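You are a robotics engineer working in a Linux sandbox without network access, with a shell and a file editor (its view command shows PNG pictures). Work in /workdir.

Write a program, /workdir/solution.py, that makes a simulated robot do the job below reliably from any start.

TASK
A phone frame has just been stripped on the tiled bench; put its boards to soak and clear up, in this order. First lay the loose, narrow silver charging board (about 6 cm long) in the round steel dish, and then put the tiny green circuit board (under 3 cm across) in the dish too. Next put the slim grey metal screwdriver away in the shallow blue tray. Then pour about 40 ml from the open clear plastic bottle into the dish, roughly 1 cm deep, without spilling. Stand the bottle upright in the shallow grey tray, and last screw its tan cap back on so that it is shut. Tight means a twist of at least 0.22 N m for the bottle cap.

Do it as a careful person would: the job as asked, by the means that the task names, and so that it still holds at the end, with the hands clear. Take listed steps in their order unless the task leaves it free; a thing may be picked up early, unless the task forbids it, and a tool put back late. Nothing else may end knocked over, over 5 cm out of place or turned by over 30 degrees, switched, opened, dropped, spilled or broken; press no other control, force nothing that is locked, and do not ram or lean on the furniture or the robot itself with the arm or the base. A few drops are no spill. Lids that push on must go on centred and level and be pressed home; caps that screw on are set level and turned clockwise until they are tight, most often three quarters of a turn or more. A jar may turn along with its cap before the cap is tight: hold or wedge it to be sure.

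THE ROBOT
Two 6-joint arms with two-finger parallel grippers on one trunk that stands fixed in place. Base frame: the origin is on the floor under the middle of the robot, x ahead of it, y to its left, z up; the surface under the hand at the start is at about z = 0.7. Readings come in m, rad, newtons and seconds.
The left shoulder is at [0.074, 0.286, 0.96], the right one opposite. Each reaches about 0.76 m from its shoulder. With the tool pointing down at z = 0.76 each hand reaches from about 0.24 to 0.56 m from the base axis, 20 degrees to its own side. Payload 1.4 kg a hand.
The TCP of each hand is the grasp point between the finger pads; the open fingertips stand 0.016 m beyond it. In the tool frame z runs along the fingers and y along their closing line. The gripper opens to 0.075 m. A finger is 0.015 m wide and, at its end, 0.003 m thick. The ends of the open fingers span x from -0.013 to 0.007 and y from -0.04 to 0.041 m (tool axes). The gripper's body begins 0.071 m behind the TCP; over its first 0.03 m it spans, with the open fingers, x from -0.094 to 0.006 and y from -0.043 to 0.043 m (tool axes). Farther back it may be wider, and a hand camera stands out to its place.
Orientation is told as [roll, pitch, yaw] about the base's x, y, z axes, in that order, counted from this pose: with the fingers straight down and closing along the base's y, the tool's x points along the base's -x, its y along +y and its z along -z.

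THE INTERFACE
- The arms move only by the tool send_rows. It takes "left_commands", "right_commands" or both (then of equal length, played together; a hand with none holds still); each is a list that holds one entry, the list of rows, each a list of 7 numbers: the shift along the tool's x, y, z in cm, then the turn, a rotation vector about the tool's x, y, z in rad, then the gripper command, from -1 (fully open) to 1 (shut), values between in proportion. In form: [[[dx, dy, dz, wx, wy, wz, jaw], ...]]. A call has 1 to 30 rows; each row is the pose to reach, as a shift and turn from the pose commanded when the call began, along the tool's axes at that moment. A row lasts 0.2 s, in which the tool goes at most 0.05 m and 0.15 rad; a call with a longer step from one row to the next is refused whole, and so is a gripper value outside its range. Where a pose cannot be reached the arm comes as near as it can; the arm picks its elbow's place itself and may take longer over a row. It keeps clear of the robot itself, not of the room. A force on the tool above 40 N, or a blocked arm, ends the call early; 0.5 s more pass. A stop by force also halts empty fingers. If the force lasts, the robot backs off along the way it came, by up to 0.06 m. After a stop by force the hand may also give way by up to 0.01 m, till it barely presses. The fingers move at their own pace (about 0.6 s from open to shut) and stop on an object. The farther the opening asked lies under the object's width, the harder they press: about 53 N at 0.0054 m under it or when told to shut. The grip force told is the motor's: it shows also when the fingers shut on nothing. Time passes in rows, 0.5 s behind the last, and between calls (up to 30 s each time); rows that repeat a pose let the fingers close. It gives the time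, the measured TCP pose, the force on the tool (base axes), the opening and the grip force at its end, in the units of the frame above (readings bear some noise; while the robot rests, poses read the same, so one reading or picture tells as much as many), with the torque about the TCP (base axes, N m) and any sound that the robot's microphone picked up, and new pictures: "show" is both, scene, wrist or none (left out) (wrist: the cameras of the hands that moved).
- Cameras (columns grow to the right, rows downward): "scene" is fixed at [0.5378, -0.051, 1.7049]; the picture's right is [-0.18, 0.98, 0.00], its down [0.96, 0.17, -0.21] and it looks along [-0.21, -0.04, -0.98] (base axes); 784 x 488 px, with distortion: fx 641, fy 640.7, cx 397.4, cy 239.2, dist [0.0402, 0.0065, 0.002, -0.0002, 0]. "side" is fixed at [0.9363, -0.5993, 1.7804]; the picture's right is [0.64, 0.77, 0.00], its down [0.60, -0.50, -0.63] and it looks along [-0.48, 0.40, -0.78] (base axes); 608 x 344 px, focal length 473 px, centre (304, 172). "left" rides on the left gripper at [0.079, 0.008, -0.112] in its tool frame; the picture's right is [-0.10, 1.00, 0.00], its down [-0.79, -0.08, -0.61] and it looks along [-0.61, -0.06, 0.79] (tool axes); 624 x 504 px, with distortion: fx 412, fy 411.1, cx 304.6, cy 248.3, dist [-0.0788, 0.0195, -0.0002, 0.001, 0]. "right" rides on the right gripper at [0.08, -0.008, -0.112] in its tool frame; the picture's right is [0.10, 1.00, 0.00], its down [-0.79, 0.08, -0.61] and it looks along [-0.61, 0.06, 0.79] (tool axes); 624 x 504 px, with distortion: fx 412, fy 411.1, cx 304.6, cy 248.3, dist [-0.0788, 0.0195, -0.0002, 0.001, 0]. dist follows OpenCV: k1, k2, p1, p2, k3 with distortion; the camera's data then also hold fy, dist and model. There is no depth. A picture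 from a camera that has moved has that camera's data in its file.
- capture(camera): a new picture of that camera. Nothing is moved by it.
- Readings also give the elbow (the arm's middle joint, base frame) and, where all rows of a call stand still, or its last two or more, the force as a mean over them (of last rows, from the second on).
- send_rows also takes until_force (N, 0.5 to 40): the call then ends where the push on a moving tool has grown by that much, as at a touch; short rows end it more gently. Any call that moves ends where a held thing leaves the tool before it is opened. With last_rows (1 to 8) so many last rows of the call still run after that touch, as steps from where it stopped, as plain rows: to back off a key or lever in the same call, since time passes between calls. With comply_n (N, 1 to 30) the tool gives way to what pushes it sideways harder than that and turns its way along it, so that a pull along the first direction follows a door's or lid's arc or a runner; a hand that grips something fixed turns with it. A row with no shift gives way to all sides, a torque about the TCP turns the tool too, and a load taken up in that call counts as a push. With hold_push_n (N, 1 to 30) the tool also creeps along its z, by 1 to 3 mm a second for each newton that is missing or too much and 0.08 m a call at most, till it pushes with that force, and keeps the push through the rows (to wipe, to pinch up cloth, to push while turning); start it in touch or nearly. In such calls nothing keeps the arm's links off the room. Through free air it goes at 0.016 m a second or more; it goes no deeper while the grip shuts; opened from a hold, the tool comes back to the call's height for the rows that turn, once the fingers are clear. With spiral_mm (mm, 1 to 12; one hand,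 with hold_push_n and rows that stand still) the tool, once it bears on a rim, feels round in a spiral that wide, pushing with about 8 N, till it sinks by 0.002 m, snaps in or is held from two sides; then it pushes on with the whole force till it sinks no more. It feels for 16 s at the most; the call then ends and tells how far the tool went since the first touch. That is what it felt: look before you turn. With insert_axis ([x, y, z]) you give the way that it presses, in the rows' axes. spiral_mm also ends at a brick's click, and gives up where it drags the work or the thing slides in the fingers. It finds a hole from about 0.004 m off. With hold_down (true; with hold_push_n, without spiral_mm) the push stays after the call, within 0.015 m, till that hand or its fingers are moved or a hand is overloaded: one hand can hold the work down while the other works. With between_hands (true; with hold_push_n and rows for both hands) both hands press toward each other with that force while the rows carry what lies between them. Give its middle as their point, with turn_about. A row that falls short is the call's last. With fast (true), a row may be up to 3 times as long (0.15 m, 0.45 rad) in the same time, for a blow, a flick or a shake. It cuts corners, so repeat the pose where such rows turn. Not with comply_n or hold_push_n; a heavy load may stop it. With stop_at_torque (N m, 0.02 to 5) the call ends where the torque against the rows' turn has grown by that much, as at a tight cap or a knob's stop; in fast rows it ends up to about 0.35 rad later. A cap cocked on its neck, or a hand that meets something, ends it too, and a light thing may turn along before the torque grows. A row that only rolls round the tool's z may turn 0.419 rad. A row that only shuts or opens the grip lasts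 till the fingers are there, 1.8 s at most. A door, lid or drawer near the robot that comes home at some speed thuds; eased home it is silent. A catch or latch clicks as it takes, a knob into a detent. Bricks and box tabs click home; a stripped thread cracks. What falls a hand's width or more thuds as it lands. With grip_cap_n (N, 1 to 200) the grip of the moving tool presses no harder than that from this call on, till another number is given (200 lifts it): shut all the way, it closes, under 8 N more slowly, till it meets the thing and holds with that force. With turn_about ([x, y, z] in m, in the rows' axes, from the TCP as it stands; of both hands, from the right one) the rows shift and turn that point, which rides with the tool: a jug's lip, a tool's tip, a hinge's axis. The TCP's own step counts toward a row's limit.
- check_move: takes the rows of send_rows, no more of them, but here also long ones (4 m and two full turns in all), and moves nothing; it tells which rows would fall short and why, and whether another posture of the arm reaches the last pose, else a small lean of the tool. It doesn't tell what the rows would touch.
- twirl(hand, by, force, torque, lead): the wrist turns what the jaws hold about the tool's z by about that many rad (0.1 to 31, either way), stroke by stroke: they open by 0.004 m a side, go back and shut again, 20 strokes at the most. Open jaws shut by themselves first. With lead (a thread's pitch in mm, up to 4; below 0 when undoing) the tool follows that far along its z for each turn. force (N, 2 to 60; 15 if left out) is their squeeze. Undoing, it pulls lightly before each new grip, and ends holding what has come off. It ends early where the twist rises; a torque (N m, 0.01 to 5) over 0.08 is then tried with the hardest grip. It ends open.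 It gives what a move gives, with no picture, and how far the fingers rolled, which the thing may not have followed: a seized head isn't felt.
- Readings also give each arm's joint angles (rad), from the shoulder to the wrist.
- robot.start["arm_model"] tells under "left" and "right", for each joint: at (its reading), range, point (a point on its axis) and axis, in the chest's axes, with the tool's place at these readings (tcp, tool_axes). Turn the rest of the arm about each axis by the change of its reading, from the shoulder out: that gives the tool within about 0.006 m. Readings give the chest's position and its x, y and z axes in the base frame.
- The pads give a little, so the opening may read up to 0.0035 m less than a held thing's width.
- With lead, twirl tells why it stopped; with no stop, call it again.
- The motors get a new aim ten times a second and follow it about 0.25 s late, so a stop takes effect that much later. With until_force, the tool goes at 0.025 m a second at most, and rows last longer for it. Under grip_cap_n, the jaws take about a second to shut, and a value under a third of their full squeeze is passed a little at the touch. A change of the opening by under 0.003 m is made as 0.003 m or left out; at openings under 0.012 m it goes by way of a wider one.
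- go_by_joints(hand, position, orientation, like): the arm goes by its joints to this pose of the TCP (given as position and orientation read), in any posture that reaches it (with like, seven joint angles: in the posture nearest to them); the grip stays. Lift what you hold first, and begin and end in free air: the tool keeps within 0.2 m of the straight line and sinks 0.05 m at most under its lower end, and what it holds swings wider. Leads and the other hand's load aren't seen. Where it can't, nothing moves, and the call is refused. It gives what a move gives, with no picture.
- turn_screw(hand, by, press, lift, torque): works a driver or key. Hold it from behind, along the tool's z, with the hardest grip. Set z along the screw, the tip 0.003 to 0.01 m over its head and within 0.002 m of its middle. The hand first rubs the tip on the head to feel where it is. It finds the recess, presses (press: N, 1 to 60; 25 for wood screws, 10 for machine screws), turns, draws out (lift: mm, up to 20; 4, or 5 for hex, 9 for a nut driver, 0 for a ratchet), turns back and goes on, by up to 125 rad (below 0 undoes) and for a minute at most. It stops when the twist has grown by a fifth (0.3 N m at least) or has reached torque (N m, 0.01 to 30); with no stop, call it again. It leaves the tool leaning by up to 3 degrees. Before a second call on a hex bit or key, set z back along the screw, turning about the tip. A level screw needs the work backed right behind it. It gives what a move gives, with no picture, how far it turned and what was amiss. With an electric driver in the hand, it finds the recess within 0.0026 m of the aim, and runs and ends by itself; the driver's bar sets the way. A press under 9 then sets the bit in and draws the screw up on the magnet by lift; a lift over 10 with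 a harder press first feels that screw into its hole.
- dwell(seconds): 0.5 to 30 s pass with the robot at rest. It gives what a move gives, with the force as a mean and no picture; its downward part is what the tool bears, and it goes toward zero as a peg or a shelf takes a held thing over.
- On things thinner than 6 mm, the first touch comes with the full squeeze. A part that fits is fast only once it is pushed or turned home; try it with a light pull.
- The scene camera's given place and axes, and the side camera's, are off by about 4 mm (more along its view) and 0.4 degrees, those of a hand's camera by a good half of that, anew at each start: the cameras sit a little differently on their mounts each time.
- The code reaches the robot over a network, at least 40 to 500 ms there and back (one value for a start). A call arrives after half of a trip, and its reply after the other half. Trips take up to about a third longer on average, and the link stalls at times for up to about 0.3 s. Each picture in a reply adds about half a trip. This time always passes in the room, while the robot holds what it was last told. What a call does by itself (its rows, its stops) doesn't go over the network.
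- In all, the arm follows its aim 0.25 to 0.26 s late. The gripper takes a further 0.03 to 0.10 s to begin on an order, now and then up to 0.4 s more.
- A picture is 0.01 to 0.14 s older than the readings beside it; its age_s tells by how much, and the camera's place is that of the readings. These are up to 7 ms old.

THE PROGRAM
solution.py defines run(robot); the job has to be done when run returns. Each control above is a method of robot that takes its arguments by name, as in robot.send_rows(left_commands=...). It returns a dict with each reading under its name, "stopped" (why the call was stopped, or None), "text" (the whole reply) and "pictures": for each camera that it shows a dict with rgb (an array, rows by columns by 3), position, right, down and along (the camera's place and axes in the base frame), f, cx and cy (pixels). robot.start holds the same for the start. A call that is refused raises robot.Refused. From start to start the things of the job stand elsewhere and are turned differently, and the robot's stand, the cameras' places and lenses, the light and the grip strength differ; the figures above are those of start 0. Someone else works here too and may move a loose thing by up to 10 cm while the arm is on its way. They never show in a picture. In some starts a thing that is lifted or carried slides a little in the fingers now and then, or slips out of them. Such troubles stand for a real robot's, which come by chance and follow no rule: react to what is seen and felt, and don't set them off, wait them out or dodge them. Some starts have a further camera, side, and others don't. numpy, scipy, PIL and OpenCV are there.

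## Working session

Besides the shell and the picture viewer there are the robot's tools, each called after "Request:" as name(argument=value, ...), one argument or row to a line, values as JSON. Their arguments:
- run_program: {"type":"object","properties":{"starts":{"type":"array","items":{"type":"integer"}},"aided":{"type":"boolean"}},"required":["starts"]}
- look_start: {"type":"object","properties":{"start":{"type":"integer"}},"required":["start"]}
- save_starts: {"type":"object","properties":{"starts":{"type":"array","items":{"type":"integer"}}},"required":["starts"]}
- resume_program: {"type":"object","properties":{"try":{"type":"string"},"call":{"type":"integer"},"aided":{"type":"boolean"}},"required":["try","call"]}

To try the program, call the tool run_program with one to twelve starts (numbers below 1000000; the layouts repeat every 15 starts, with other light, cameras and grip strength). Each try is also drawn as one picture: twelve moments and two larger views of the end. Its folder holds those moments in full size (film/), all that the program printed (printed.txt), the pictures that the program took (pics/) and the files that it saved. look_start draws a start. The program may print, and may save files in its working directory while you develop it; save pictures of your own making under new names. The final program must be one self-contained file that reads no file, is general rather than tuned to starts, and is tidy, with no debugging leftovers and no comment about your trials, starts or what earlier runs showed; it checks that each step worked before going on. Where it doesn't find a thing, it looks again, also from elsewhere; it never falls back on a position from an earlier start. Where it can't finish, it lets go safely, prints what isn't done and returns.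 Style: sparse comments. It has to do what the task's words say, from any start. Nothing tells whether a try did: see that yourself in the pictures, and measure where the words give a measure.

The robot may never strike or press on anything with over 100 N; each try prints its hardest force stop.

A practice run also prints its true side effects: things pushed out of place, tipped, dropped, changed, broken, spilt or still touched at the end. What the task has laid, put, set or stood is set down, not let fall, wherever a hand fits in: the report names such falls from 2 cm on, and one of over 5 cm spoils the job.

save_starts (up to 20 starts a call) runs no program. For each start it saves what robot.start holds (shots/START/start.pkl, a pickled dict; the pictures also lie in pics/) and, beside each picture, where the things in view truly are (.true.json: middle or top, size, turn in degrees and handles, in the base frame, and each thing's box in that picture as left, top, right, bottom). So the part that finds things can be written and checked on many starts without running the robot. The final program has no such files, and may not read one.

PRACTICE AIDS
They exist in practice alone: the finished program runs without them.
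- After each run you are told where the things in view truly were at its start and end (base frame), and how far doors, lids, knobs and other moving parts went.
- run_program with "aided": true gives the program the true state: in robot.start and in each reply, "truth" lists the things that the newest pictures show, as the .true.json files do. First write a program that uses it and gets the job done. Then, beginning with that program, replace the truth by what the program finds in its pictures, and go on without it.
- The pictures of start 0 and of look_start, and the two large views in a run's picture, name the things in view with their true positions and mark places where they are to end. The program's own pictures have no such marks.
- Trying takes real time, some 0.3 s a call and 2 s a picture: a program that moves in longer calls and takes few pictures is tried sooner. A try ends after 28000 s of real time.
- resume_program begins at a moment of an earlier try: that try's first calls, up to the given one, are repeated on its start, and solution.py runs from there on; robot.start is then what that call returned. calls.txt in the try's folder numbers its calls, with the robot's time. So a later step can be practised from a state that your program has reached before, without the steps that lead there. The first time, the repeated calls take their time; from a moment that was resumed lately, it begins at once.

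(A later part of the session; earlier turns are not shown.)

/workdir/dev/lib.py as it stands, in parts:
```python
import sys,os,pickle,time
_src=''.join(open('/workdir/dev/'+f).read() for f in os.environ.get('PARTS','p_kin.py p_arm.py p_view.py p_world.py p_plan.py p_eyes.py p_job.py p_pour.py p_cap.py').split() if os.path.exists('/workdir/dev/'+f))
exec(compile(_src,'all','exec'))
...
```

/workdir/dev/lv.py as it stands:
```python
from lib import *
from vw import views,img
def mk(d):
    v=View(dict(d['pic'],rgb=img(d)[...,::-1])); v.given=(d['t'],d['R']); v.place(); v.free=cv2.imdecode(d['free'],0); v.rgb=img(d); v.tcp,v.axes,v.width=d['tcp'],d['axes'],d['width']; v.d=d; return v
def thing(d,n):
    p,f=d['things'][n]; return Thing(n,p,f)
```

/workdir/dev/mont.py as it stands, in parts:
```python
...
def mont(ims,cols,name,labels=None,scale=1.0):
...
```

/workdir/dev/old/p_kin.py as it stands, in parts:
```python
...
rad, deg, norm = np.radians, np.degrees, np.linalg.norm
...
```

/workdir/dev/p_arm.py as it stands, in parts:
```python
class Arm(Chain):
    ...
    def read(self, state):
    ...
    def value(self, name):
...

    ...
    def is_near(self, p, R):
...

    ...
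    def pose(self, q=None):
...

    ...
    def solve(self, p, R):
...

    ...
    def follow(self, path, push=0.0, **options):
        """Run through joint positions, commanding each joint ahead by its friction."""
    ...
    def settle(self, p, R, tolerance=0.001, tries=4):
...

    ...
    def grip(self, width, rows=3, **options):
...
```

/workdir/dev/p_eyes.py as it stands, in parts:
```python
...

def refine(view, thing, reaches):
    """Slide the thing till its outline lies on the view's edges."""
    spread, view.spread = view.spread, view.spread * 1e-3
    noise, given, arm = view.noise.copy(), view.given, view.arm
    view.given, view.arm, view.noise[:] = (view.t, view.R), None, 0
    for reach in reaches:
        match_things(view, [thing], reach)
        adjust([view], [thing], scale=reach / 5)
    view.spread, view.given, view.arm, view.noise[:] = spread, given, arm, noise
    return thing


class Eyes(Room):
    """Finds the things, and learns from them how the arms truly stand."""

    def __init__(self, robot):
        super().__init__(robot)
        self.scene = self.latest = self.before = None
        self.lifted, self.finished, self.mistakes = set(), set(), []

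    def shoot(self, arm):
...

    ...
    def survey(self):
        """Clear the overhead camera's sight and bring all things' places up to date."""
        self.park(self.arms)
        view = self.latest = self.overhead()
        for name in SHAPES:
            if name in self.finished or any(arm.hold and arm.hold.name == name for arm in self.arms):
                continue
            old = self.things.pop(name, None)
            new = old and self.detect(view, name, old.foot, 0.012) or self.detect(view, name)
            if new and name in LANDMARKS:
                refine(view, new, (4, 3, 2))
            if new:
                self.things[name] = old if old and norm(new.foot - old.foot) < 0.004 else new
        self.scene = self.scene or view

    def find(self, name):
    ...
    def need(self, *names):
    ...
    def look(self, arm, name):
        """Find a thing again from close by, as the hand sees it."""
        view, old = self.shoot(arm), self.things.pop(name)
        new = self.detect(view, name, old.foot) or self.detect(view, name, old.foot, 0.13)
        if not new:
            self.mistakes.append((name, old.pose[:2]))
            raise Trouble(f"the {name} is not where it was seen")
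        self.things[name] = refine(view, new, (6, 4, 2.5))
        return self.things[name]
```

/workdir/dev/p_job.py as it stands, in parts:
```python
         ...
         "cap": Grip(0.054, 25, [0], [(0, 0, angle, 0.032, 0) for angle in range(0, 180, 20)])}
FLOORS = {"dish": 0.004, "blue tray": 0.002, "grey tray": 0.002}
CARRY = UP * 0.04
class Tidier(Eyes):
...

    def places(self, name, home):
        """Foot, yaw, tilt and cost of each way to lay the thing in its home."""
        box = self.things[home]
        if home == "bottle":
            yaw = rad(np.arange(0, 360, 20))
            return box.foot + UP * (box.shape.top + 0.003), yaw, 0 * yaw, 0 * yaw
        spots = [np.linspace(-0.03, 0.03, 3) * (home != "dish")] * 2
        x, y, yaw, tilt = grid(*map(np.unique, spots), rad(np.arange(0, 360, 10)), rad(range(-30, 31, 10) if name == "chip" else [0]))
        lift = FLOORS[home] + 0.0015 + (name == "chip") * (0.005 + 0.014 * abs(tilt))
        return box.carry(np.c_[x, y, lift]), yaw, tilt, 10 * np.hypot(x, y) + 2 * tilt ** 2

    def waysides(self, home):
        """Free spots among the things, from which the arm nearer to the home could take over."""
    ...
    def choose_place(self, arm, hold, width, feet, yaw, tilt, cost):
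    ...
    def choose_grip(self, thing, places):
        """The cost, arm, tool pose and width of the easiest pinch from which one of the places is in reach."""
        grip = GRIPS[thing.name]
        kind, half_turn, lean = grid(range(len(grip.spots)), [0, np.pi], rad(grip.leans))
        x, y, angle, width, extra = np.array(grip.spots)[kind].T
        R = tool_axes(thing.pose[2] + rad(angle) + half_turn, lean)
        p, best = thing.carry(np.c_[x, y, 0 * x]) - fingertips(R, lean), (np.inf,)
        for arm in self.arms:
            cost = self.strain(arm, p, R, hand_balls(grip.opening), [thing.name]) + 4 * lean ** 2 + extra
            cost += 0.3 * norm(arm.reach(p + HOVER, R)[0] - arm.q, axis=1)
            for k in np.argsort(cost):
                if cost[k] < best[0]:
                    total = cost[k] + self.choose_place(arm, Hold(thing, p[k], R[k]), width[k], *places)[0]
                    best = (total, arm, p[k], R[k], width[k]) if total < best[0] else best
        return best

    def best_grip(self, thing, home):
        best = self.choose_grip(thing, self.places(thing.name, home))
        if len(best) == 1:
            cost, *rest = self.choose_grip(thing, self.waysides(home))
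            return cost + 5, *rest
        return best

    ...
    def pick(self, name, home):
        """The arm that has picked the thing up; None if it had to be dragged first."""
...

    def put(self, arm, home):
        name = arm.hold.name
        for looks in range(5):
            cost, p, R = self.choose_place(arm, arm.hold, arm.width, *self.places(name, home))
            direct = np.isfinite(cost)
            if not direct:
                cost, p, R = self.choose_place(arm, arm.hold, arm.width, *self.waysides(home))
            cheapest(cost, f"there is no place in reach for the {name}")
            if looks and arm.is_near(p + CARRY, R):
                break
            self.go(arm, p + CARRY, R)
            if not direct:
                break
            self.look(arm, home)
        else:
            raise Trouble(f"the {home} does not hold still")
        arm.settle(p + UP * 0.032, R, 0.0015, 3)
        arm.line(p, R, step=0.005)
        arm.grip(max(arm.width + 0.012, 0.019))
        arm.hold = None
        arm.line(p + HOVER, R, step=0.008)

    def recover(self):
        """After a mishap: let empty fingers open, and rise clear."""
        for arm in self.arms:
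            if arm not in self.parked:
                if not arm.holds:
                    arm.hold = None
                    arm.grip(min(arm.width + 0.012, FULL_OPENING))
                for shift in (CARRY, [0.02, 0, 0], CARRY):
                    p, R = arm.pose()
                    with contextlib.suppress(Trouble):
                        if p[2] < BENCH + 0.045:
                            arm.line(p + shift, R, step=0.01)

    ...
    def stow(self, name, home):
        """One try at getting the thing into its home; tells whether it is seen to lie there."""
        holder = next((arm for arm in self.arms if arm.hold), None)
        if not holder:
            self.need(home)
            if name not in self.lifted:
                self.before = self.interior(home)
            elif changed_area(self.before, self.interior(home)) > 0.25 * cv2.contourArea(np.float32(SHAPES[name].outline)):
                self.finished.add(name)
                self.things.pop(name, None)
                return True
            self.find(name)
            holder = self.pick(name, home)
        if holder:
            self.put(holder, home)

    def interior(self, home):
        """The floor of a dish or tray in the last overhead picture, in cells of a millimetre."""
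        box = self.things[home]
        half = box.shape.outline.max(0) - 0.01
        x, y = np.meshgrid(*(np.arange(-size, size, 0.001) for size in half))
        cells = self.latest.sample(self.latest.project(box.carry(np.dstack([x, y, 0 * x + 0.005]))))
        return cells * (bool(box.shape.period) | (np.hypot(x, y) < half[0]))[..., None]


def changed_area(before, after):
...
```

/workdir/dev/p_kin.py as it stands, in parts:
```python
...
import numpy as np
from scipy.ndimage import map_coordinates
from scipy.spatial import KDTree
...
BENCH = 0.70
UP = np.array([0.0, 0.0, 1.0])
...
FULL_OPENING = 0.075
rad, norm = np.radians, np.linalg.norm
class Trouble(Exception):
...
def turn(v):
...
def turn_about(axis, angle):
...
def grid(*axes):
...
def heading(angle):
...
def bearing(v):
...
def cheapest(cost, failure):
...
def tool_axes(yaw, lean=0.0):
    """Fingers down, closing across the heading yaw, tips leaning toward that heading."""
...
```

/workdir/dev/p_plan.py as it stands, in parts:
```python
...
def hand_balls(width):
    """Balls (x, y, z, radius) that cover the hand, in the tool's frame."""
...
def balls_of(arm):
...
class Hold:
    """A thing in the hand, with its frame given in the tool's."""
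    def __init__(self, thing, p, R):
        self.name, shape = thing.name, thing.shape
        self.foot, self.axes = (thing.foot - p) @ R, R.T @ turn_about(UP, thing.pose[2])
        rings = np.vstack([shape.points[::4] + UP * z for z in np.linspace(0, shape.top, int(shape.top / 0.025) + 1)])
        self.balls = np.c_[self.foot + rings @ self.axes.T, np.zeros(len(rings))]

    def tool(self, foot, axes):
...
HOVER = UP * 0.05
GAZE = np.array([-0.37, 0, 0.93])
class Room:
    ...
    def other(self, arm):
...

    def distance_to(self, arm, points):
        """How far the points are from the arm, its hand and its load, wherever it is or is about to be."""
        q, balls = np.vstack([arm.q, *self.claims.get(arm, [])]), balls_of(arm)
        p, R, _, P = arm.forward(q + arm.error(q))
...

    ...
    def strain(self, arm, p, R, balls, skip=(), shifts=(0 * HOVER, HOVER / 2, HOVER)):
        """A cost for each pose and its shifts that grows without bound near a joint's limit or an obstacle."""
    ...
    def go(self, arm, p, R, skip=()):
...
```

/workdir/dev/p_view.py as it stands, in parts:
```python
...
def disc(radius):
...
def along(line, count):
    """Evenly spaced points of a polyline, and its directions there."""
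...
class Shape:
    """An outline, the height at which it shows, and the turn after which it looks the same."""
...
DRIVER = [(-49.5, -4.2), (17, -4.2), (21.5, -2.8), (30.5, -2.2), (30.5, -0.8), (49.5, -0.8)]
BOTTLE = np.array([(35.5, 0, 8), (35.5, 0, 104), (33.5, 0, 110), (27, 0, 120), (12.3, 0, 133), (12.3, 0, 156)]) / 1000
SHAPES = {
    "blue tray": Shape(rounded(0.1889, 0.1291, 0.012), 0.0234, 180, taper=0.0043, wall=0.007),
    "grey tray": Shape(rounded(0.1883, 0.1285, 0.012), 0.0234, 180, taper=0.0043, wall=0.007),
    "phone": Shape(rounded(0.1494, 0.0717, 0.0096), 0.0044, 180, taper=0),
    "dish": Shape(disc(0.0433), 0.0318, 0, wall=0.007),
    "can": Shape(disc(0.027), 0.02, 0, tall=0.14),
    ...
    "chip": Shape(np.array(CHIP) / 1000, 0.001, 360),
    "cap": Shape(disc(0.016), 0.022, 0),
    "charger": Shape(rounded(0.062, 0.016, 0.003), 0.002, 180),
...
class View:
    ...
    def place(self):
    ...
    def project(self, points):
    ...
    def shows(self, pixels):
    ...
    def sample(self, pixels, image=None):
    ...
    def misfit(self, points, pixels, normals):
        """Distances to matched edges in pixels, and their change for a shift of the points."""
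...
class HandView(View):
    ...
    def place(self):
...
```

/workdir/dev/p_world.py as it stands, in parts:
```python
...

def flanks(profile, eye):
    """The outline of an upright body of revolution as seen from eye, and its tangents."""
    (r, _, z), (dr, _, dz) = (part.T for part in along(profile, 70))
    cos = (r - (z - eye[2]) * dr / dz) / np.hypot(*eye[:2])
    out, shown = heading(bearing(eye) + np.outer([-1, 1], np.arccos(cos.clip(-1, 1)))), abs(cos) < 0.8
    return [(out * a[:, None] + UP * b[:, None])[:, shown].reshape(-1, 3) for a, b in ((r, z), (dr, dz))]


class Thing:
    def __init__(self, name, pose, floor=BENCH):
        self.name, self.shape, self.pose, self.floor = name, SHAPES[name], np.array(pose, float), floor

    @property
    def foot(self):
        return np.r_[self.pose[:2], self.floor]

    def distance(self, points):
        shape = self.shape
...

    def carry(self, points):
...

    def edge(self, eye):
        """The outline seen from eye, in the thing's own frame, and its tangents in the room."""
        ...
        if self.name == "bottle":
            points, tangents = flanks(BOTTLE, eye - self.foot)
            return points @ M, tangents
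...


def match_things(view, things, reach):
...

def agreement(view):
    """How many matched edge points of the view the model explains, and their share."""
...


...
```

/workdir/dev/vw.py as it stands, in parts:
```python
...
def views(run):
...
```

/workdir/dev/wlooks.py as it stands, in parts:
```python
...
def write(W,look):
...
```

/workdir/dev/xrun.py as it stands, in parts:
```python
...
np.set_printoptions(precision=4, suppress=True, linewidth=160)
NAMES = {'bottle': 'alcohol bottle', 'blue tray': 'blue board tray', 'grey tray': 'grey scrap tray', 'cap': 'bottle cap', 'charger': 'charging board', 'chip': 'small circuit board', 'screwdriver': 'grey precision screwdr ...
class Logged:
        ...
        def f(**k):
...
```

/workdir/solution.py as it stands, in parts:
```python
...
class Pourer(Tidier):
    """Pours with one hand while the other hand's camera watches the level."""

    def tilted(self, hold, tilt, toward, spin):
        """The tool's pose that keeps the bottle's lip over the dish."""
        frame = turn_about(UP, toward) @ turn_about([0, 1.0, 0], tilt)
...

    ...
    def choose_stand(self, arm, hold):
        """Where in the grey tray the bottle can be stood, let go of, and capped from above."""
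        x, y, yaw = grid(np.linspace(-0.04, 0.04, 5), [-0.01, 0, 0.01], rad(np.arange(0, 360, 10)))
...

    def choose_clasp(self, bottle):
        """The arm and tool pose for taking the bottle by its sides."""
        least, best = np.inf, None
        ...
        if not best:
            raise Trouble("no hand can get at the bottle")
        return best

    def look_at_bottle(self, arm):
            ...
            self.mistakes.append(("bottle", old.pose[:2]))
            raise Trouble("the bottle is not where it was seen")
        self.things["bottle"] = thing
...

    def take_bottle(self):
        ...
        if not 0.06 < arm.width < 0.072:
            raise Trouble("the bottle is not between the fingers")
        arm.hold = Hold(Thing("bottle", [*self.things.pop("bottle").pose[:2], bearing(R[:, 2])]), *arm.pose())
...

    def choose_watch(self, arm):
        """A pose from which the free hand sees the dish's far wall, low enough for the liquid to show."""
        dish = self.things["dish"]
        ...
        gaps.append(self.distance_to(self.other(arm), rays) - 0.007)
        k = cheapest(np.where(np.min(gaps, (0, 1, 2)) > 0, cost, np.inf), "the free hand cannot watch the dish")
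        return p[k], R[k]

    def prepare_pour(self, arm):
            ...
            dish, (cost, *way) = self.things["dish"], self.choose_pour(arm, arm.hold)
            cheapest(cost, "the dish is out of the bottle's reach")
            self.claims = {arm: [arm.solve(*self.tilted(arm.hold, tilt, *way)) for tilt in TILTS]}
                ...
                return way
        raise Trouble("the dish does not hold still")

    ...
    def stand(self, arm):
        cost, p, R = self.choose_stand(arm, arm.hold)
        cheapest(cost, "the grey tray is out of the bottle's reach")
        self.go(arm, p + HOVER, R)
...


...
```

View /workdir/v/m.png

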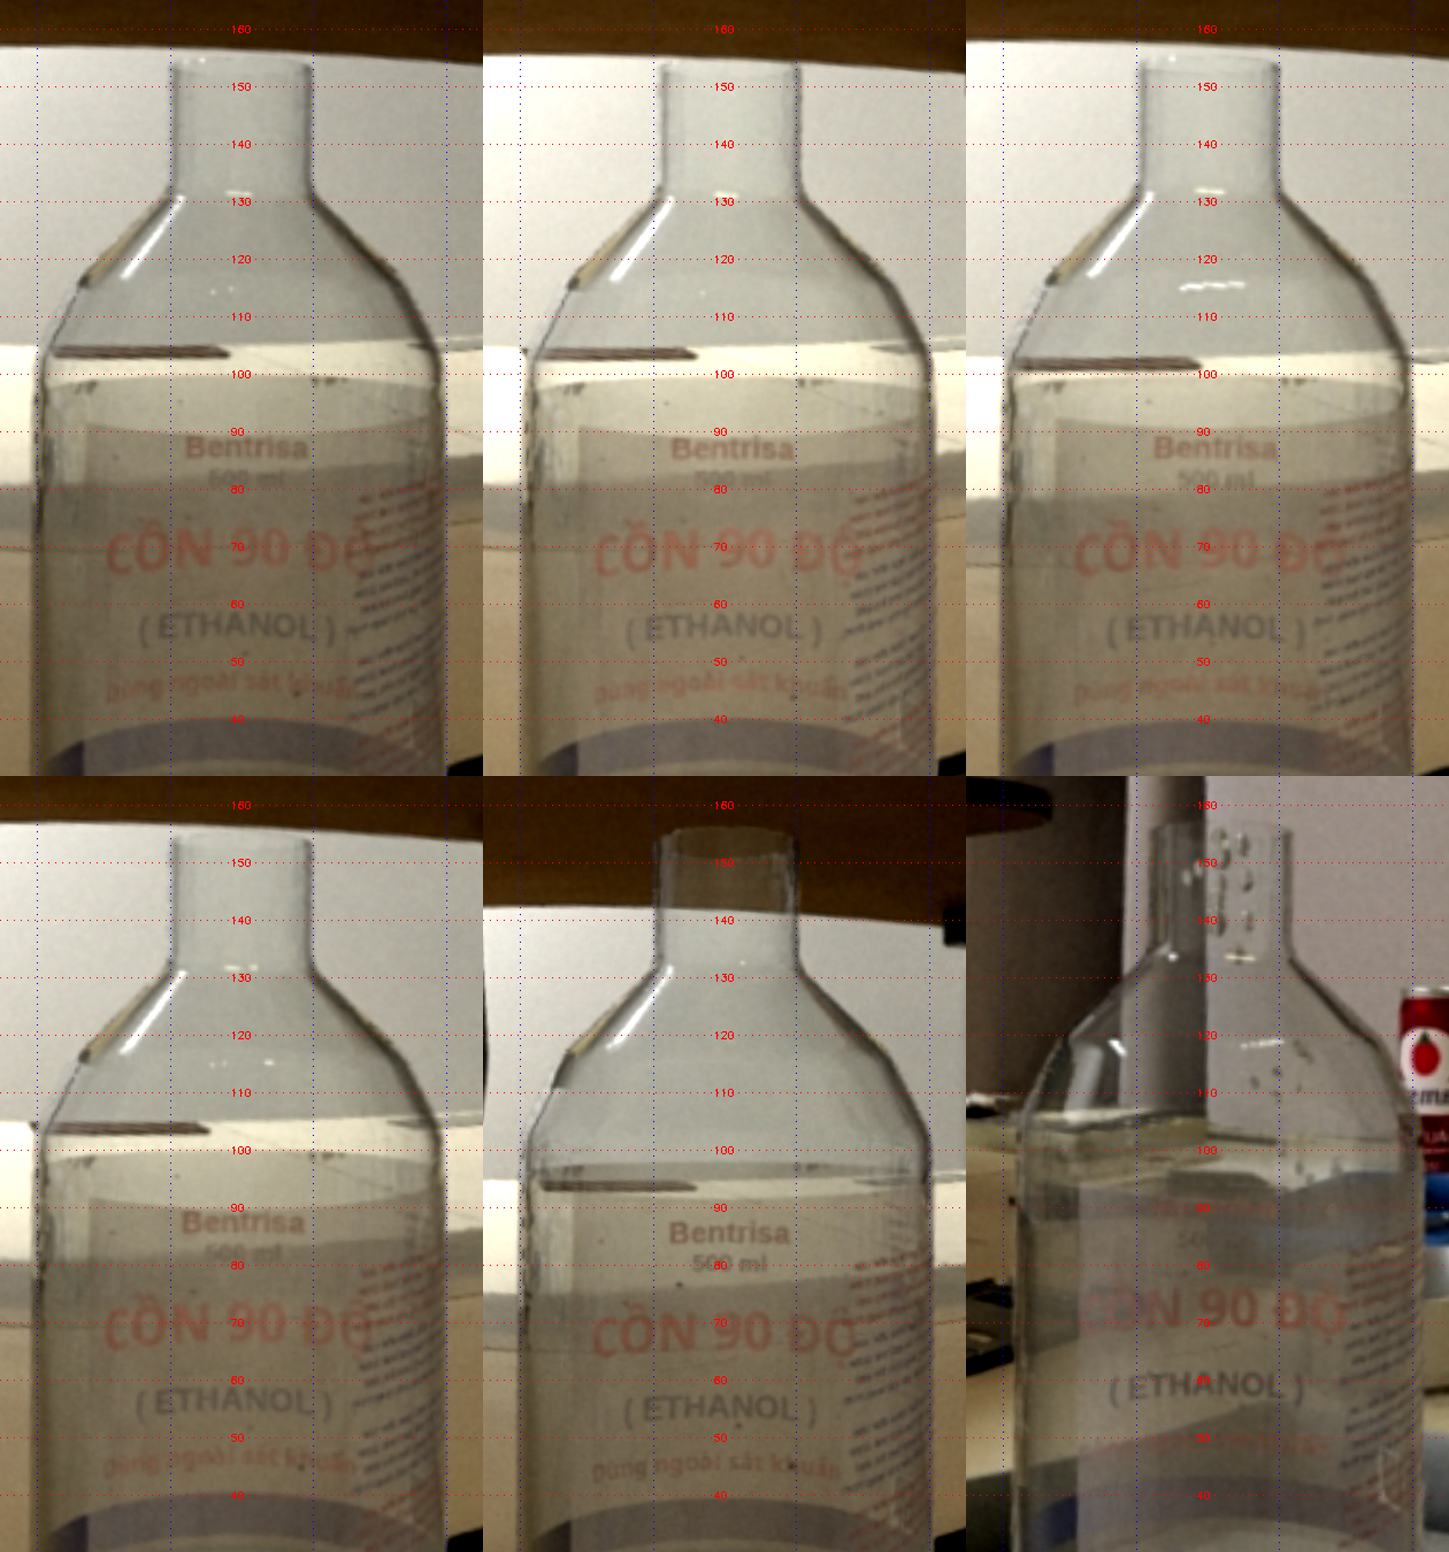

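```bash
cd /workdir/dev; python - <<'E'
import re
s=open('p_view.py').read()
s=s.replace('''BOTTLE = np.array([(35.5, 0, 8), (35.5, 0, 104), (33.5, 0, 110), (27, 0, 120), (12.3, 0, 133), (12.3, 0, 156)]) / 1000''',
'''BOTTLE = np.array([(35.1, 0, 8), (35.1, 0, 103), (28, 0, 118), (12.2, 0, 133), (12.2, 0, 156)]) / 1000''')
s=s.replace('''"cap": Shape(disc(0.016), 0.022, 0),''','''"cap": Shape(disc(0.016), 0.022, 0, taper=0),''')
open('p_view.py','w').write(s)
s=open('p_kin.py').read()
s=s.replace('from scipy.ndimage import map_coordinates','from scipy.ndimage import gaussian_filter1d, map_coordinates')
open('p_kin.py','w').write(s)
s=open('p_world.py').read()
a=s.index('def flanks'); b=s.index('class Thing')
s=s[:a]+'''def flanks(profile, eye):
    """The outline of an upright body of revolution as seen from eye, and its tangents."""
    r, _, z = gaussian_filter1d(along(profile, 800)[0], 5, axis=0, mode="nearest").T
    slope = np.gradient(r) / np.gradient(z)
    cos = (r - (z - eye[2]) * slope) / np.hypot(*eye[:2])
    r, z, slope, cos = np.array([r, z, slope, cos])[:, np.logical_and.accumulate(abs(cos) < 0.95)]
    points, tangents = [], []
    for side in (-1, 1):
        out = heading(bearing(eye) + side * np.arccos(cos))
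        line = out * r[:, None] + UP * z[:, None]
        even = KDTree(line).query(along(line, 70)[0])[1]
        points.append(line[even])
        tangents.append(np.cross(out - UP * slope[:, None], line - eye)[even])
    return np.vstack(points), np.vstack(tangents)


'''+s[b:]
s=s.replace('''def agreement(view):''','''def refine(views, thing, reaches, rise=1e-5):
    """Slide the thing, and lift it by about rise, till its outline lies on edges; tells how many points do."""
    moved, pull = np.zeros(4), np.array([0.02, 0.02, rise, 0.3]) ** -2.0
    for reach in np.repeat(reaches, 2):
        rows = [np.zeros((0, 5))]
        for view in views:
            match_things(view, [thing], reach)
            for _, points, *seen in view.matches:
                miss, gain = view.misfit(thing.carry(points), *seen)
                rows.append(np.c_[miss, gain, np.cross(thing.carry(points) - thing.foot, gain)[:, 2]])
        miss, J = np.vstack(rows)[:, 0], np.vstack(rows)[:, 1:]
        weight = 0.25 / ((reach / 5) ** 2 + miss ** 2)
        step = np.linalg.solve(np.diag(pull) + J.T * weight @ J, -pull * moved - J.T @ (weight * miss))
        moved, thing.pose, thing.floor = moved + step, thing.pose + step[[0, 1, 3]], thing.floor + step[2]
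    return (abs(miss) < 1).sum()


def agreement(view):''')
open('p_world.py','w').write(s)
s=open('p_eyes.py').read()
a=s.index('def refine'); b=s.index('class Eyes')
s=s[:a]+s[b:]
s=s.replace('refine(view, new, (4, 3, 2))','refine([view], new, (4, 3, 2))')
s=s.replace('''        self.things[name] = refine(view, new, (6, 4, 2.5))
        return self.things[name]''','''        refine([view], new, (6, 4, 2.5))
        self.things[name] = new
        return new''')
open('p_eyes.py','w').write(s)
E
cat > t25.py <<'E'
from lv import *
V=views('031')
for d in [d for d in V if 100<d['n']<124 and d['tag']=='right']:
    v=mk(d); out=[]
    for g in ([0,0],[.01,0],[-.01,0],[0,.004]):
        th=Thing('bottle',[.582+g[0],-.183+g[1],0]); n=refine([v],th,(12,8,5,3,2.5),.003); out.append((int(n),*((th.foot-[.586,-.181,.7])*1e3).round(1).tolist()))
    print(d['n'],out)
ims=[];N=[]
for d in [d for d in V if d['label'] and d['label'].startswith('neck')]:
    v=mk(d); b=thing(d,'bottle'); n=refine([v],b,(10,6,4,2.5),.002); N.append(v)
    c=Thing('cap',[0,0,0]); f=v.tcp+v.axes[:,2]*.016; c.pose[:2]=f[:2]; c.floor=f[2]; m=refine([v],c,(10,6,4,2.5))
    T=np.subtract(d['truth']['bottle cap']['centre'],d['truth']['alcohol bottle']['centre'])
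    print(d['label'],n,b.foot*1e3,m,(c.foot-v.tcp)@v.axes*1e3,'cap-bottle',((c.foot-b.foot)*1e3).round(1),T[:2]*1e3,'tilt',deg(v.axes[:2,2]).round(1))
    I=cv2.resize(v.rgb[10:290,200:400],None,fx=2.6,fy=2.6,interpolation=cv2.INTER_CUBIC); I=np.uint8(np.clip((I-20.)*1.5,0,255))
    for th in (b,c):
        for p in (v.project(th.carry(th.edge(v.t)[0]))[::2]-[200,10]+.5)*2.6: cv2.circle(I,tuple(np.int32(p)),1,(0,0,255),-1)
    ims.append(I)
for k in ([0,1,2],[3,4,5],[4,5],[3,4]):
    b=thing(d,'bottle'); n=refine([N[i] for i in k],b,(10,6,4,2.5),.002); print(k,n,b.foot*1e3)
mont(ims[3:],3,'m',None,.95)
E
python t25.py
```

```text
104 [(97, -8.1, -3.5, -1.6), (98, -8.1, -3.5, -1.6), (98, -8.1, -3.5, -1.6), (99, -8.0, -3.5, -1.6)]
107 [(96, -9.0, -2.6, -1.9), (96, -8.9, -2.6, -1.9), (98, -8.9, -2.6, -1.9), (98, -8.8, -2.5, -1.9)]
114 [(120, -8.3, -3.1, -1.4), (120, -8.3, -3.1, -1.4), (120, -8.3, -3.2, -1.4), (120, -8.3, -3.2, -1.4)]
119 [(95, -8.4, -3.7, -1.5), (95, -8.5, -3.7, -1.5), (96, -8.5, -3.7, -1.5), (93, -8.3, -3.7, -1.5)]
122 [(101, -9.0, -3.3, -1.8), (100, -9.0, -3.3, -1.8), (100, -9.0, -3.3, -1.8), (101, -9.0, -3.3, -1.8)]
neck 0.03 100 108 [ 395.6366 -230.0569  703.285 ] 28 [-1.0276  0.1707 16.0015] cap-bottle [  0.2  -0.8 182. ] [ 0. -2.] tilt [-0.4 -0.1]
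neck 0.03 10 117 [ 396.1944 -229.8039  704.0034] 27 [-1.1315  0.1636 15.9999] cap-bottle [  3.4  -1.  182.5] [ 3. -2.] tilt [ 0.  -0.1]
neck 0.03 -80 91 [ 396.7509 -230.7766  701.6703] 28 [-1.1231  0.2381 15.9929] cap-bottle [  1.1  -1.1 183.6] [ 2. -3.] tilt [-0.6  0. ]
neck 0.008 -80 110 [ 395.8906 -229.9309  703.0824] 28 [-1.1143  0.1979 15.9986] cap-bottle [  1.9  -2.3 161.9] [ 2. -3.] tilt [-0.2 -0. ]
neck 0.008 10 115 [ 396.1185 -230.2218  705.0383] 26 [-1.0814  0.1488 15.9972] cap-bottle [  2.9  -0.7 160.2] [ 2. -2.] tilt [-0.  -0.2]
neck 0.008 100 92 [ 395.9559 -229.5468  702.2515] 30 [-1.0286  0.1429 15.9985] cap-bottle [ -0.5  -1.6 161.4] [-1. -3.] tilt [-0.3 -0.3]
[0, 1, 2] 341 [ 395.615  -229.947   703.2231]
[3, 4, 5] 308 [ 396.032  -230.0305  702.761 ]
[4, 5] 196 [ 396.1481 -230.0309  702.8412]
[3, 4] 216 [ 395.9389 -230.1968  703.3189]
```

View /workdir/v/m.png

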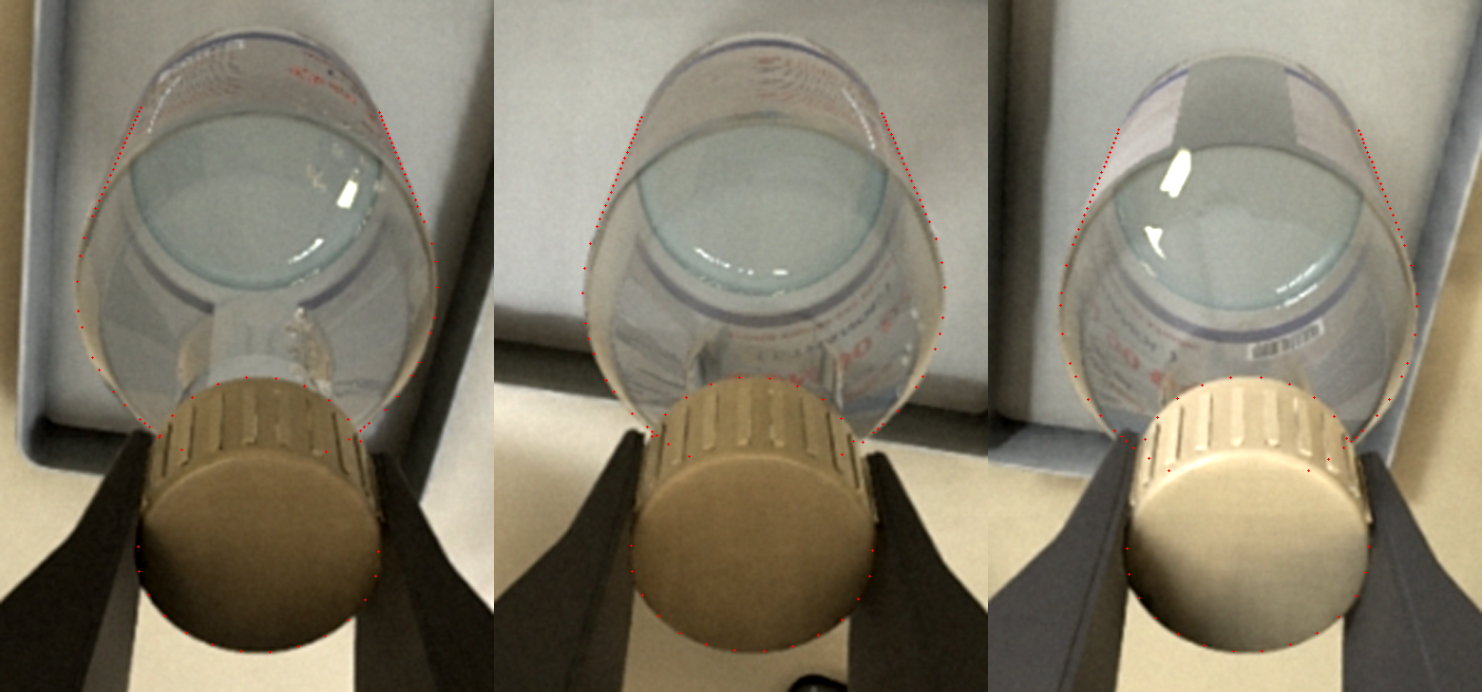

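```bash
cd /workdir/dev; sed -i 's/BOTTLE = np.array(\[(35.1, 0, 8),/BOTTLE = np.array([(35.1, 0, 50),/' p_view.py
python - <<'E'
s=open('p_job.py').read()
a=s.index('    def places('); b=s.index('        spots = [np.linspace')
s=s[:a]+'''    def places(self, arm, name, home):
        """Foot, yaw, tilt and cost of each way to lay the thing in its home."""
        box = self.things[home]
'''+s[b:]
s=s.replace('''        for arm in self.arms:
            cost = self.strain(arm, p, R, hand_balls(grip.opening)''','''        for arm, goals in zip(self.arms, places):
            cost = self.strain(arm, p, R, hand_balls(grip.opening)''')
s=s.replace('width[k], *places)[0]','width[k], *goals)[0]')
s=s.replace('self.choose_grip(thing, self.places(thing.name, home))','self.choose_grip(thing, [self.places(arm, thing.name, home) for arm in self.arms])')
s=s.replace('self.choose_grip(thing, self.waysides(home))','self.choose_grip(thing, [self.waysides(home)] * 2)')
a=s.index('    def put('); b=s.index('    def recover')
s=s[:a]+'''    def fetch(self, name, home):
        """The arm that holds the thing and reaches its home; None if it has only been brought nearer."""
        arm = self.holder()
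        if not arm:
            self.find(name)
            arm = self.pick(name, home)
        if not arm or np.isfinite(self.choose_place(arm, arm.hold, arm.width, *self.places(arm, name, home))[0]):
            return arm
        cost, p, R = self.choose_place(arm, arm.hold, arm.width, *self.waysides(home))
        cheapest(cost, f"there is no place in reach for the {name}")
        self.go(arm, p + CARRY, R)
        self.set_down(arm, p, R)

    def put(self, arm, home):
        for looks in range(5):
            cost, p, R = self.choose_place(arm, arm.hold, arm.width, *self.places(arm, arm.hold.name, home))
            cheapest(cost, f"the {home} is out of reach")
            if looks and arm.is_near(p + CARRY, R):
                return self.set_down(arm, p, R)
            self.go(arm, p + CARRY, R)
            self.look(arm, home)
        raise Trouble(f"the {home} does not hold still")

    def set_down(self, arm, p, R):
        arm.settle(p + UP * 0.032, R, 0.0015, 3)
        arm.line(p, R, step=0.005)
        arm.grip(max(arm.width + 0.012, 0.019))
        arm.hold = None
        arm.line(p + HOVER, R, step=0.008)

    def holder(self):
        return next((arm for arm in self.arms if arm.hold), None)

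'''+s[b:]
a=s.index('        holder = next((arm for arm in self.arms if arm.hold), None)\n        if not holder'); b=s.index('    def interior')
s=s[:a]+'''        if not self.holder():
            self.need(home)
            if name not in self.lifted:
                self.before = self.interior(home)
            elif changed_area(self.before, self.interior(home)) > 0.25 * cv2.contourArea(np.float32(SHAPES[name].outline)):
                self.finished.add(name)
                self.things.pop(name, None)
                return True
        if arm := self.fetch(name, home):
            self.put(arm, home)

'''+s[b:]
open('p_job.py','w').write(s)

s=open('p_world.py').read()
s=s.replace('points, tangents = flanks(BOTTLE, eye - self.foot)','points, tangents = flanks(BOTTLE, eye - self.foot)')
open('p_world.py','w').write(s)
s=open('p_plan.py').read()
s=s.replace('''        self.foot, self.axes = (thing.foot - p) @ R, R.T @ turn_about(UP, thing.pose[2])
''','''        yaw = thing.pose[2] if shape.period else bearing(R[:, 1]) - np.pi / 2
        self.foot, self.axes = (thing.foot - p) @ R, R.T @ turn_about(UP, yaw)
''')
open('p_plan.py','w').write(s)
E
cat > p_pour.py <<'E'


LIP = np.array([0.012, 0, 0.156])
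TILTS, LIP_HEIGHTS = rad([60, 75, 85, 95, 105, 118]), [0.135, 0.095, 0.074, 0.066, 0.064, 0.064]
ROLLS = rad([100, 50, 0, -50, -100])
BACK_OFF = 0.09
DOSE, ML_PER_M = 41, 4350


def tilt_holding(ml):
    """The tilt at which the bottle can hold no more than this."""
    x, z = grid(np.arange(-0.035, 0.035, 0.0005), np.arange(0.002, LIP[2], 0.0005))
    cells = np.sqrt(np.maximum((np.interp(z, BOTTLE[:, 2], BOTTLE[:, 0]) - 0.001) ** 2 - x * x, 0)) / 2
    tilts = np.linspace(TILTS[-1], TILTS[0], 60)
    below = np.outer(np.cos(tilts), z - LIP[2]) < np.outer(np.sin(tilts), x - LIP[0] + 0.001)
    return np.interp(ml, below @ cells, tilts)


def gauge(dish, before, after):
    """Whether the dish has got wet, and the depth up to which its far wall has turned bluer, if that shows."""
    z, around = np.meshgrid(np.arange(-0.002, 0.026, 0.00025), np.linspace(-0.9, 0.9, 80), indexing="ij")
    wall = heading(bearing(dish.foot - after.t) + around) * (0.0368 + 0.18 * z)[..., None] + UP * z[..., None]
    ray = after.t - dish.foot - wall
    open_to_sight = norm((wall + ray * ((dish.shape.top - z) / ray[..., 2])[..., None])[..., :2], axis=2) < 0.041
    pixels = after.project(dish.foot + wall)
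    change = np.ma.array(after.sample(pixels) - before.sample(pixels))
    change[~open_to_sight] = np.ma.masked
    change -= np.ma.median(change[z > 0.02], 0)
    wet = np.ma.median(abs(change[z < 0.003]).sum(1)) > 0.1
    blue = np.ma.median(change[..., 1], 1).filled(0)
    steps = np.correlate(blue, np.repeat([0.1, -0.1], 10), "same") * (z[:, 0] > 0.0055) * (z[:, 0] < 0.023)
    return wet, (z[steps.argmax(), 0] - FLOORS["dish"]) * (steps.max() > 0.025)


class Pourer(Tidier):
    """Pours with one hand while the other hand's camera watches the level."""

    def __init__(self, robot):
        super().__init__(robot)
        self.poured, self.most_left = 0, 175

    def tilted(self, hold, tilt, toward, spin):
        """The tool's pose that keeps the bottle's lip over the dish."""
        frame = turn_about(UP, toward) @ turn_about([0, 1.0, 0], tilt)
        lip = self.things["dish"].foot + UP * np.interp(tilt, TILTS, LIP_HEIGHTS) - heading(toward) * 0.008
        return hold.tool(lip - frame @ LIP, frame @ turn_about(UP, spin))

    def choose_pour(self, arm, hold):
        toward, spin = grid(rad(np.arange(0, 360, 10)), rad(np.arange(-100, 101, 10)))
        balls = np.vstack([hand_balls(0.07), hold.balls])
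        cost = 0.4 * abs(spin) + np.mean([self.strain(arm, *self.tilted(hold, tilt, toward, spin), balls, ["bottle"], [0])
                                          for tilt in TILTS], 0)
        return cost.min(), toward[cost.argmin()], spin[cost.argmin()]

    def capping_strain(self, arm, feet):
        return np.mean([self.strain(arm, feet + UP * LIP[2], tool_axes(bearing(feet - arm.base) + roll), hand_balls(0.04), ["bottle", "cap"])
                        for roll in ROLLS], 0)

    def choose_stand(self, arm, hold):
        """Where in the grey tray the bottle can be stood, let go of, and capped from above."""
        x, y = grid(np.linspace(-0.04, 0.04, 5), [-0.01, 0, 0.01])
        feet = self.things["grey tray"].carry(np.c_[x, y, 0 * x + FLOORS["grey tray"]])
        spot, yaw = grid(range(len(x)), rad(np.arange(0, 360, 10)))
        p, R = hold.tool(feet[spot], turn_about(UP, yaw))
        cost = (5 * abs(x) + 20 * abs(y) + 2 * np.min([self.capping_strain(each, feet) for each in self.arms], 0))[spot]
        cost += self.strain(arm, p, R, hand_balls(FULL_OPENING), ["bottle"], [0, CARRY, -R[:, :, 2] * BACK_OFF])
        return cost.min(), p[cost.argmin()], R[cost.argmin()]

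    def choose_clasp(self, bottle):
        """The arm and tool pose for taking the bottle by its sides."""
        least, best = np.inf, None
        for arm, lean, height in itertools.product(self.arms, rad([58, 65]), (0.075, 0.085)):
            yaw = bearing(bottle.foot - arm.base) + rad(np.arange(-60, 61, 5))
            p, R = np.tile(bottle.foot + UP * height, (len(yaw), 1)), tool_axes(yaw, lean)
            cost = self.strain(arm, p, R, hand_balls(FULL_OPENING), ["bottle"], [0, CARRY, -R[:, :, 2] * BACK_OFF])
            k = (cost + 0.3 * norm(arm.reach(p, R)[0] - arm.q, axis=1) + 0.3 * abs(yaw - yaw.mean())).argmin()
            if cost[k] < least:
                hold = Hold(bottle, p[k], R[k])
                total = cost[k] + self.choose_pour(arm, hold)[0] + self.choose_stand(arm, hold)[0]
                least, best = (total, (arm, p[k], R[k], hold)) if total < least else (least, best)
        if not best:
            raise Trouble("no hand can get at the bottle")
        return best

    def look_at_bottle(self, views, span):
        """Fit the bottle's outline from first guesses up to span round its last place."""
        old, shifts = self.things.pop("bottle"), np.arange(-span, span + 1e-6, 0.01)
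        guesses = [Thing("bottle", old.pose + [x, y, 0], old.floor) for x in shifts for y in shifts]
        counts = [refine(views, guess, (12, 6, 2.5), 0.002) for guess in guesses]
        if max(counts) < 70 * len(views):
            self.mistakes.append(("bottle", old.pose[:2]))
            raise Trouble("the bottle is not where it was seen")
        found = guesses[np.argmax(counts)]
        self.things["bottle"] = Thing("bottle", found.pose, old.floor)
        return found.foot

    def take_bottle(self):
        self.need("bottle", "dish", "grey tray")
        arm, p, R, hold = self.choose_clasp(self.things["bottle"])
        arm.jaw, back = -1.0, -R[:, 2] * BACK_OFF
        self.go(arm, p + back, R)
        for share, span in ((1, 0.03), (0.7, 0.01)):
            arm.line(p + back * share, R)
            self.look_at_bottle([self.shoot(arm)], span)
            p = self.things["bottle"].foot - R @ hold.foot
            arm.line(p + back * share, R)
        arm.settle(p + back * 0.6, R, 0.0006)
        arm.line(p, R, step=0.005)
        arm.grip(0, rows=4, grip_cap_n=200)
        if not 0.06 < arm.width < 0.072:
            raise Trouble("the bottle is not between the fingers")
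        arm.hold = Hold(self.things.pop("bottle"), *arm.pose())
        arm.line(p + CARRY, R, step=0.004)
        return arm

    def choose_watch(self, arm, pourer):
        """A pose from which the free hand sees the dish's far wall, low enough for the liquid to show."""
        dish = self.things["dish"]
        yaw, roll, slope, distance = grid(rad(np.arange(0, 360, 15)), rad(np.arange(-90, 91, 30)), rad([30, 37, 44, 52]), [0.22, 0.27, 0.33])
        sight = heading(yaw) * np.cos(slope)[:, None] - UP * np.sin(slope)[:, None]
        R = turn(sight * roll[:, None]) @ tool_axes(yaw, np.arccos(-GAZE[0]) - slope)
        eyes = dish.foot + UP * 0.02 - sight * distance[:, None]
        p = eyes - R @ arm.eye
        cost = self.strain(arm, p, R, hand_balls(FULL_OPENING), shifts=[0]) + 6 * distance + 2 * slope + 0.1 * abs(roll)
        rays = np.linspace(dish.foot + UP * 0.012 + heading(yaw + np.array([[-0.7], [0], [0.7]])) * 0.038, eyes, 30)
        gaps = [thing.distance(rays) for thing in self.things.values() if thing is not dish]
        gaps.append(self.distance_to(pourer, rays, self.claims[pourer][:1]) - 0.007)
        cost = np.where(np.min(gaps, (0, 1, 2)) > 0, cost + 0.1 / (p[:, 0] - 0.16).clip(1e-3), np.inf)
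        k = cheapest(cost, "the free hand cannot watch the dish")
        return p[k], R[k]

    def prepare_pour(self, arm):
        watcher = self.other(arm)
        for _ in range(3):
            dish, (cost, *way) = self.things["dish"], self.choose_pour(arm, arm.hold)
            cheapest(cost, "the dish is out of the bottle's reach")
            self.claims = {arm: [arm.solve(*self.tilted(arm.hold, tilt, *way)) for tilt in TILTS]}
            watcher.jaw = -1.0
            self.go(watcher, *self.choose_watch(watcher, arm))
            if norm(self.look(watcher, "dish").foot - dish.foot) < 0.012:
                self.go(arm, *self.tilted(arm.hold, TILTS[0], *way))
                return way
        raise Trouble("the dish does not hold still")

    def watch(self, arm):
        view, dish = self.shoot(arm), self.things["dish"]
        seen = Thing("dish", dish.pose)
        if refine([view], seen, (6, 4, 2.5)) < 25 or norm(seen.foot - dish.foot) > 0.008:
            raise Trouble("the dish is no longer under the bottle")
        return view

    def pour(self):
        """Let out a little at a time, tilting back in between, since only still liquid shows its level."""
        arm = self.holder() or self.take_bottle()
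        if "dish" not in self.things:
            self.need("dish")
        way, watcher = self.prepare_pour(arm), self.other(arm)
        empty = self.watch(watcher)
        while self.poured < DOSE - 3:
            if self.most_left < 5:
                raise Trouble("the bottle is empty")
            step = min(25, 0.9 * (DOSE - self.poured))
            self.most_left -= step
            tilts = tilt_holding(self.most_left) - (tilt_holding(self.most_left) - TILTS[0]) * np.linspace(1, 0, 26) ** 2
            path = [arm.solve(*self.tilted(arm.hold, tilt, *way)) for tilt in tilts]
            arm.follow(path)
            self.robot.dwell(seconds=3)
            arm.follow(path[::-2] + path[:1])
            self.robot.dwell(seconds=1.5)
            wet, depth = gauge(self.things["dish"], empty, self.watch(watcher))
            self.poured = depth * ML_PER_M or (self.poured + step if self.poured else 8 * wet)
        return True

    def stand(self):
        arm = self.holder()
        if arm:
            self.need("grey tray")
            cost, p, R = self.choose_stand(arm, arm.hold)
            cheapest(cost, "the grey tray is out of the bottle's reach")
            self.go(arm, p + CARRY, R)
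            arm.line(p + UP * 0.015, R, step=0.008)
            arm.settle(p + UP * 0.015, R)
            arm.line(p, R, step=0.003, push=2)
            arm.grip(FULL_OPENING)
            (p, R), hold, arm.hold = arm.pose(), arm.hold, None
            self.things["bottle"] = Thing("bottle", (p + R @ hold.foot) * [1, 1, 0], BENCH + FLOORS["grey tray"])
            self.finished.add("bottle")
            arm.line(p - R[:, 2] * BACK_OFF, R, step=0.006)
            self.look_at_bottle([self.shoot(arm)], 0.01)
            return True
E
cat > p_cap.py <<'E'


def next_try(misses):
    """The offset at which the cap most likely goes on, after it did not at these."""
    spots = np.c_[(*grid(*[np.arange(-0.004, 0.0041, 0.0004)] * 2), np.zeros(21 * 21))]
    odds = (1 + (norm(spots, axis=1) / 0.0012) ** 2) ** -2
    for miss in misses:
        odds *= 1 - 0.9 * np.exp(-(norm(spots - miss, axis=1) / 0.001) ** 4)
    return spots[((norm(spots[:, None] - spots, axis=2) < 0.0009) @ odds).argmax()]


class Capper(Pourer):
    """Screws the cap on, pressing the bottle onto the tray so that it resists the twist."""

    def places(self, arm, name, home):
        if home != "bottle":
            return super().places(arm, name, home)
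        feet = self.things[home].foot[None]
        return feet + UP * LIP[2], bearing(feet - arm.base), np.zeros(1), self.capping_strain(arm, feet)

    def on_axis(self, arm, point, roll, grasp):
        """The tool's pose that puts the grasp, a point in its own frame, there."""
        R = tool_axes(bearing(point - arm.base) + roll)
        return point - R @ grasp, R

    def sight_cap(self, arm):
        """Picture the held cap over the bottle, and note where it sits in the fingers."""
        view = self.shoot(arm)
        foot = view.tcp + view.axes @ arm.hold.foot
        cap = Thing("cap", foot * [1, 1, 0], foot[2])
        if refine([view], cap, (12, 8, 4, 2.5)) < 12:
            raise Trouble("the cap does not sit as it was taken")
        arm.hold.foot = (cap.foot - view.tcp) @ view.axes * [1, 0, 1]
        return view

    def seat_cap(self, arm):
        """Line the cap up by two views at right angles, then try spots till it sinks over the neck."""
        mouth, misses = self.things["bottle"].foot + UP * LIP[2], []
        self.go(arm, *self.on_axis(arm, mouth + UP * 0.025, ROLLS[2], arm.hold.foot))
        mouth = self.look_at_bottle([self.sight_cap(arm)], 0.03) + UP * LIP[2]
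        arm.line(*self.on_axis(arm, mouth + UP * 0.008, ROLLS[2], arm.hold.foot))
        views = [self.sight_cap(arm)]
        arm.line(*self.on_axis(arm, mouth + UP * 0.008, ROLLS[0], arm.hold.foot))
        views.append(self.sight_cap(arm))
        mouth = self.look_at_bottle(views, 0) + UP * LIP[2]
        for _ in range(8):
            p, R = self.on_axis(arm, mouth + next_try(misses), ROLLS[0], arm.hold.foot)
            arm.settle(p + UP * 0.006, R, 0.0006)
            arm.line(p - UP * 0.007, R, step=0.002)
            here, frame = arm.pose()
            if here[2] < p[2] - 0.003:
                arm.line(p - UP * 0.015, R, step=0.003)
                if arm.pose()[0][2] < p[2] - 0.009:
                    return
            misses.append((here + frame @ arm.hold.foot - mouth) * [1, 1, 0])
            arm.line(p + UP * 0.006, R, step=0.004)
        raise Trouble("the cap does not go over the neck")

    def twist(self, arm, centre, grasp, rolls, push=0.0):
        arm.follow([arm.solve(*self.on_axis(arm, centre, roll, grasp)) for roll in rolls], push=push)
        return arm.value("moment")[2]

    def tighten(self, arm):
        """Turn the cap home in light strokes, and end under a push that makes the bottle resist enough."""
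        grasp, arm.hold = arm.hold.foot, None
        self.finished.add("cap")
        arm.follow([arm.q] * 4, push=8)
        p, R = arm.pose()
        centre = p + R @ grasp
        self.twist(arm, centre, grasp, np.linspace(ROLLS[0], ROLLS[-1], 40), 10)
        for _ in range(3):
            p, R = arm.pose()
            centre[2], grasp = (p + R @ grasp)[2], grasp
            arm.follow([arm.q] * 4)
            arm.grip(0.05)
            self.twist(arm, centre, grasp, np.linspace(ROLLS[-1], ROLLS[0], 30))
            arm.settle(*self.on_axis(arm, centre, ROLLS[0], grasp))
            arm.grip(0, rows=4, grip_cap_n=200)
            moments = []
            for roll in np.arange(ROLLS[0], ROLLS[-1], rad(-15)):
                moments.append(self.twist(arm, centre, grasp, roll - np.linspace(0, rad(15), 7)[1:], 26))
                if len(moments) > 2 and np.min(np.abs(moments[-3:])) > 0.27:
                    return True
        return False

    def close(self):
        if not self.holder():
            self.survey()
        if arm := self.fetch("cap", "bottle"):
            self.seat_cap(arm)
            tight = self.tighten(arm)
            arm.follow([arm.q] * 4)
            arm.grip(0.05)
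            p, R = arm.pose()
            arm.line(p + HOVER, R, step=0.008)
            return tight
E
python - <<'E'
s=open('/workdir/dev/p_plan.py').read()
s=s.replace('''    def distance_to(self, arm, points):
        """How far the points are from the arm, its hand and its load, wherever it is or is about to be."""
        q, balls = np.vstack([arm.q, *self.claims.get(arm, [])]), balls_of(arm)''','''    def distance_to(self, arm, points, postures=None):
        """How far the points are from the arm, its hand and its load, wherever it is or is about to be."""
        q, balls = np.array(postures or [arm.q, *self.claims.get(arm, [])]), balls_of(arm)''')
open('/workdir/dev/p_plan.py','w').write(s)
E
cat t16.py
```

```text
from lib import *
for s in range(15):
    J=room(s,Pourer); t0=time.time(); J.parked=set(J.arms)
    for n in ('charger','chip','screwdriver'): J.things.pop(n)
    try:
        a,p,R,h=J.choose_clasp(J.things['bottle']); o='%s lean %.0f h %.3f dyaw %.0f m %.2f'%(a.hand[0],deg(np.arccos(-R[2,2])),p[2],deg(bearing(R[:,2])-bearing(p-a.base)),a.reach(p,R)[1])
        a.q=J.route(a,a.solve(p-R[:,2]*.09,R))[-1]; J.parked.discard(a); a.q=a.solve(p+UP*.04,R); a.hold=h; J.things.pop('bottle')
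        c,*way=J.choose_pour(a,h); o+=' pour c %.2f %s'%(c,deg(way).round())
        J.claims={a:[a.solve(*J.tilted(h,t,*way)) for t in TILTS]}; w=J.other(a); p,R=J.choose_watch(w); e=p+R@w.eye-J.things['dish'].foot
        o+=' watch az %.0f d %.2f el %.0f m %.2f'%(deg(bearing(e)),norm(e),deg(np.arcsin((e[2]-.02)/norm(e-UP*.02))),w.reach(p,R)[1]); w.q=J.route(w,w.solve(p,R))[-1]; J.parked.discard(w)
        a.q=J.route(a,J.claims[a][0])[-1]; J.claims={}; w.q=J.route(w,w.solve(w.base+[.19,.1*np.sign(w.base[1]),1],tool_axes(0.)))[-1]; J.parked.add(w)
        c,p,R=J.choose_stand(a,h); o+=' stand c %.2f dyaw %.0f off %s'%(c,deg(bearing(R[:,2])-bearing(p-a.base)),(p-J.things['grey tray'].foot)[:2].round(2)); J.route(a,a.solve(p+HOVER,R))
    except Trouble as e: o+=' '+str(e)
    print(s,o,'t %.1f'%(time.time()-t0),flush=True); o=''
```

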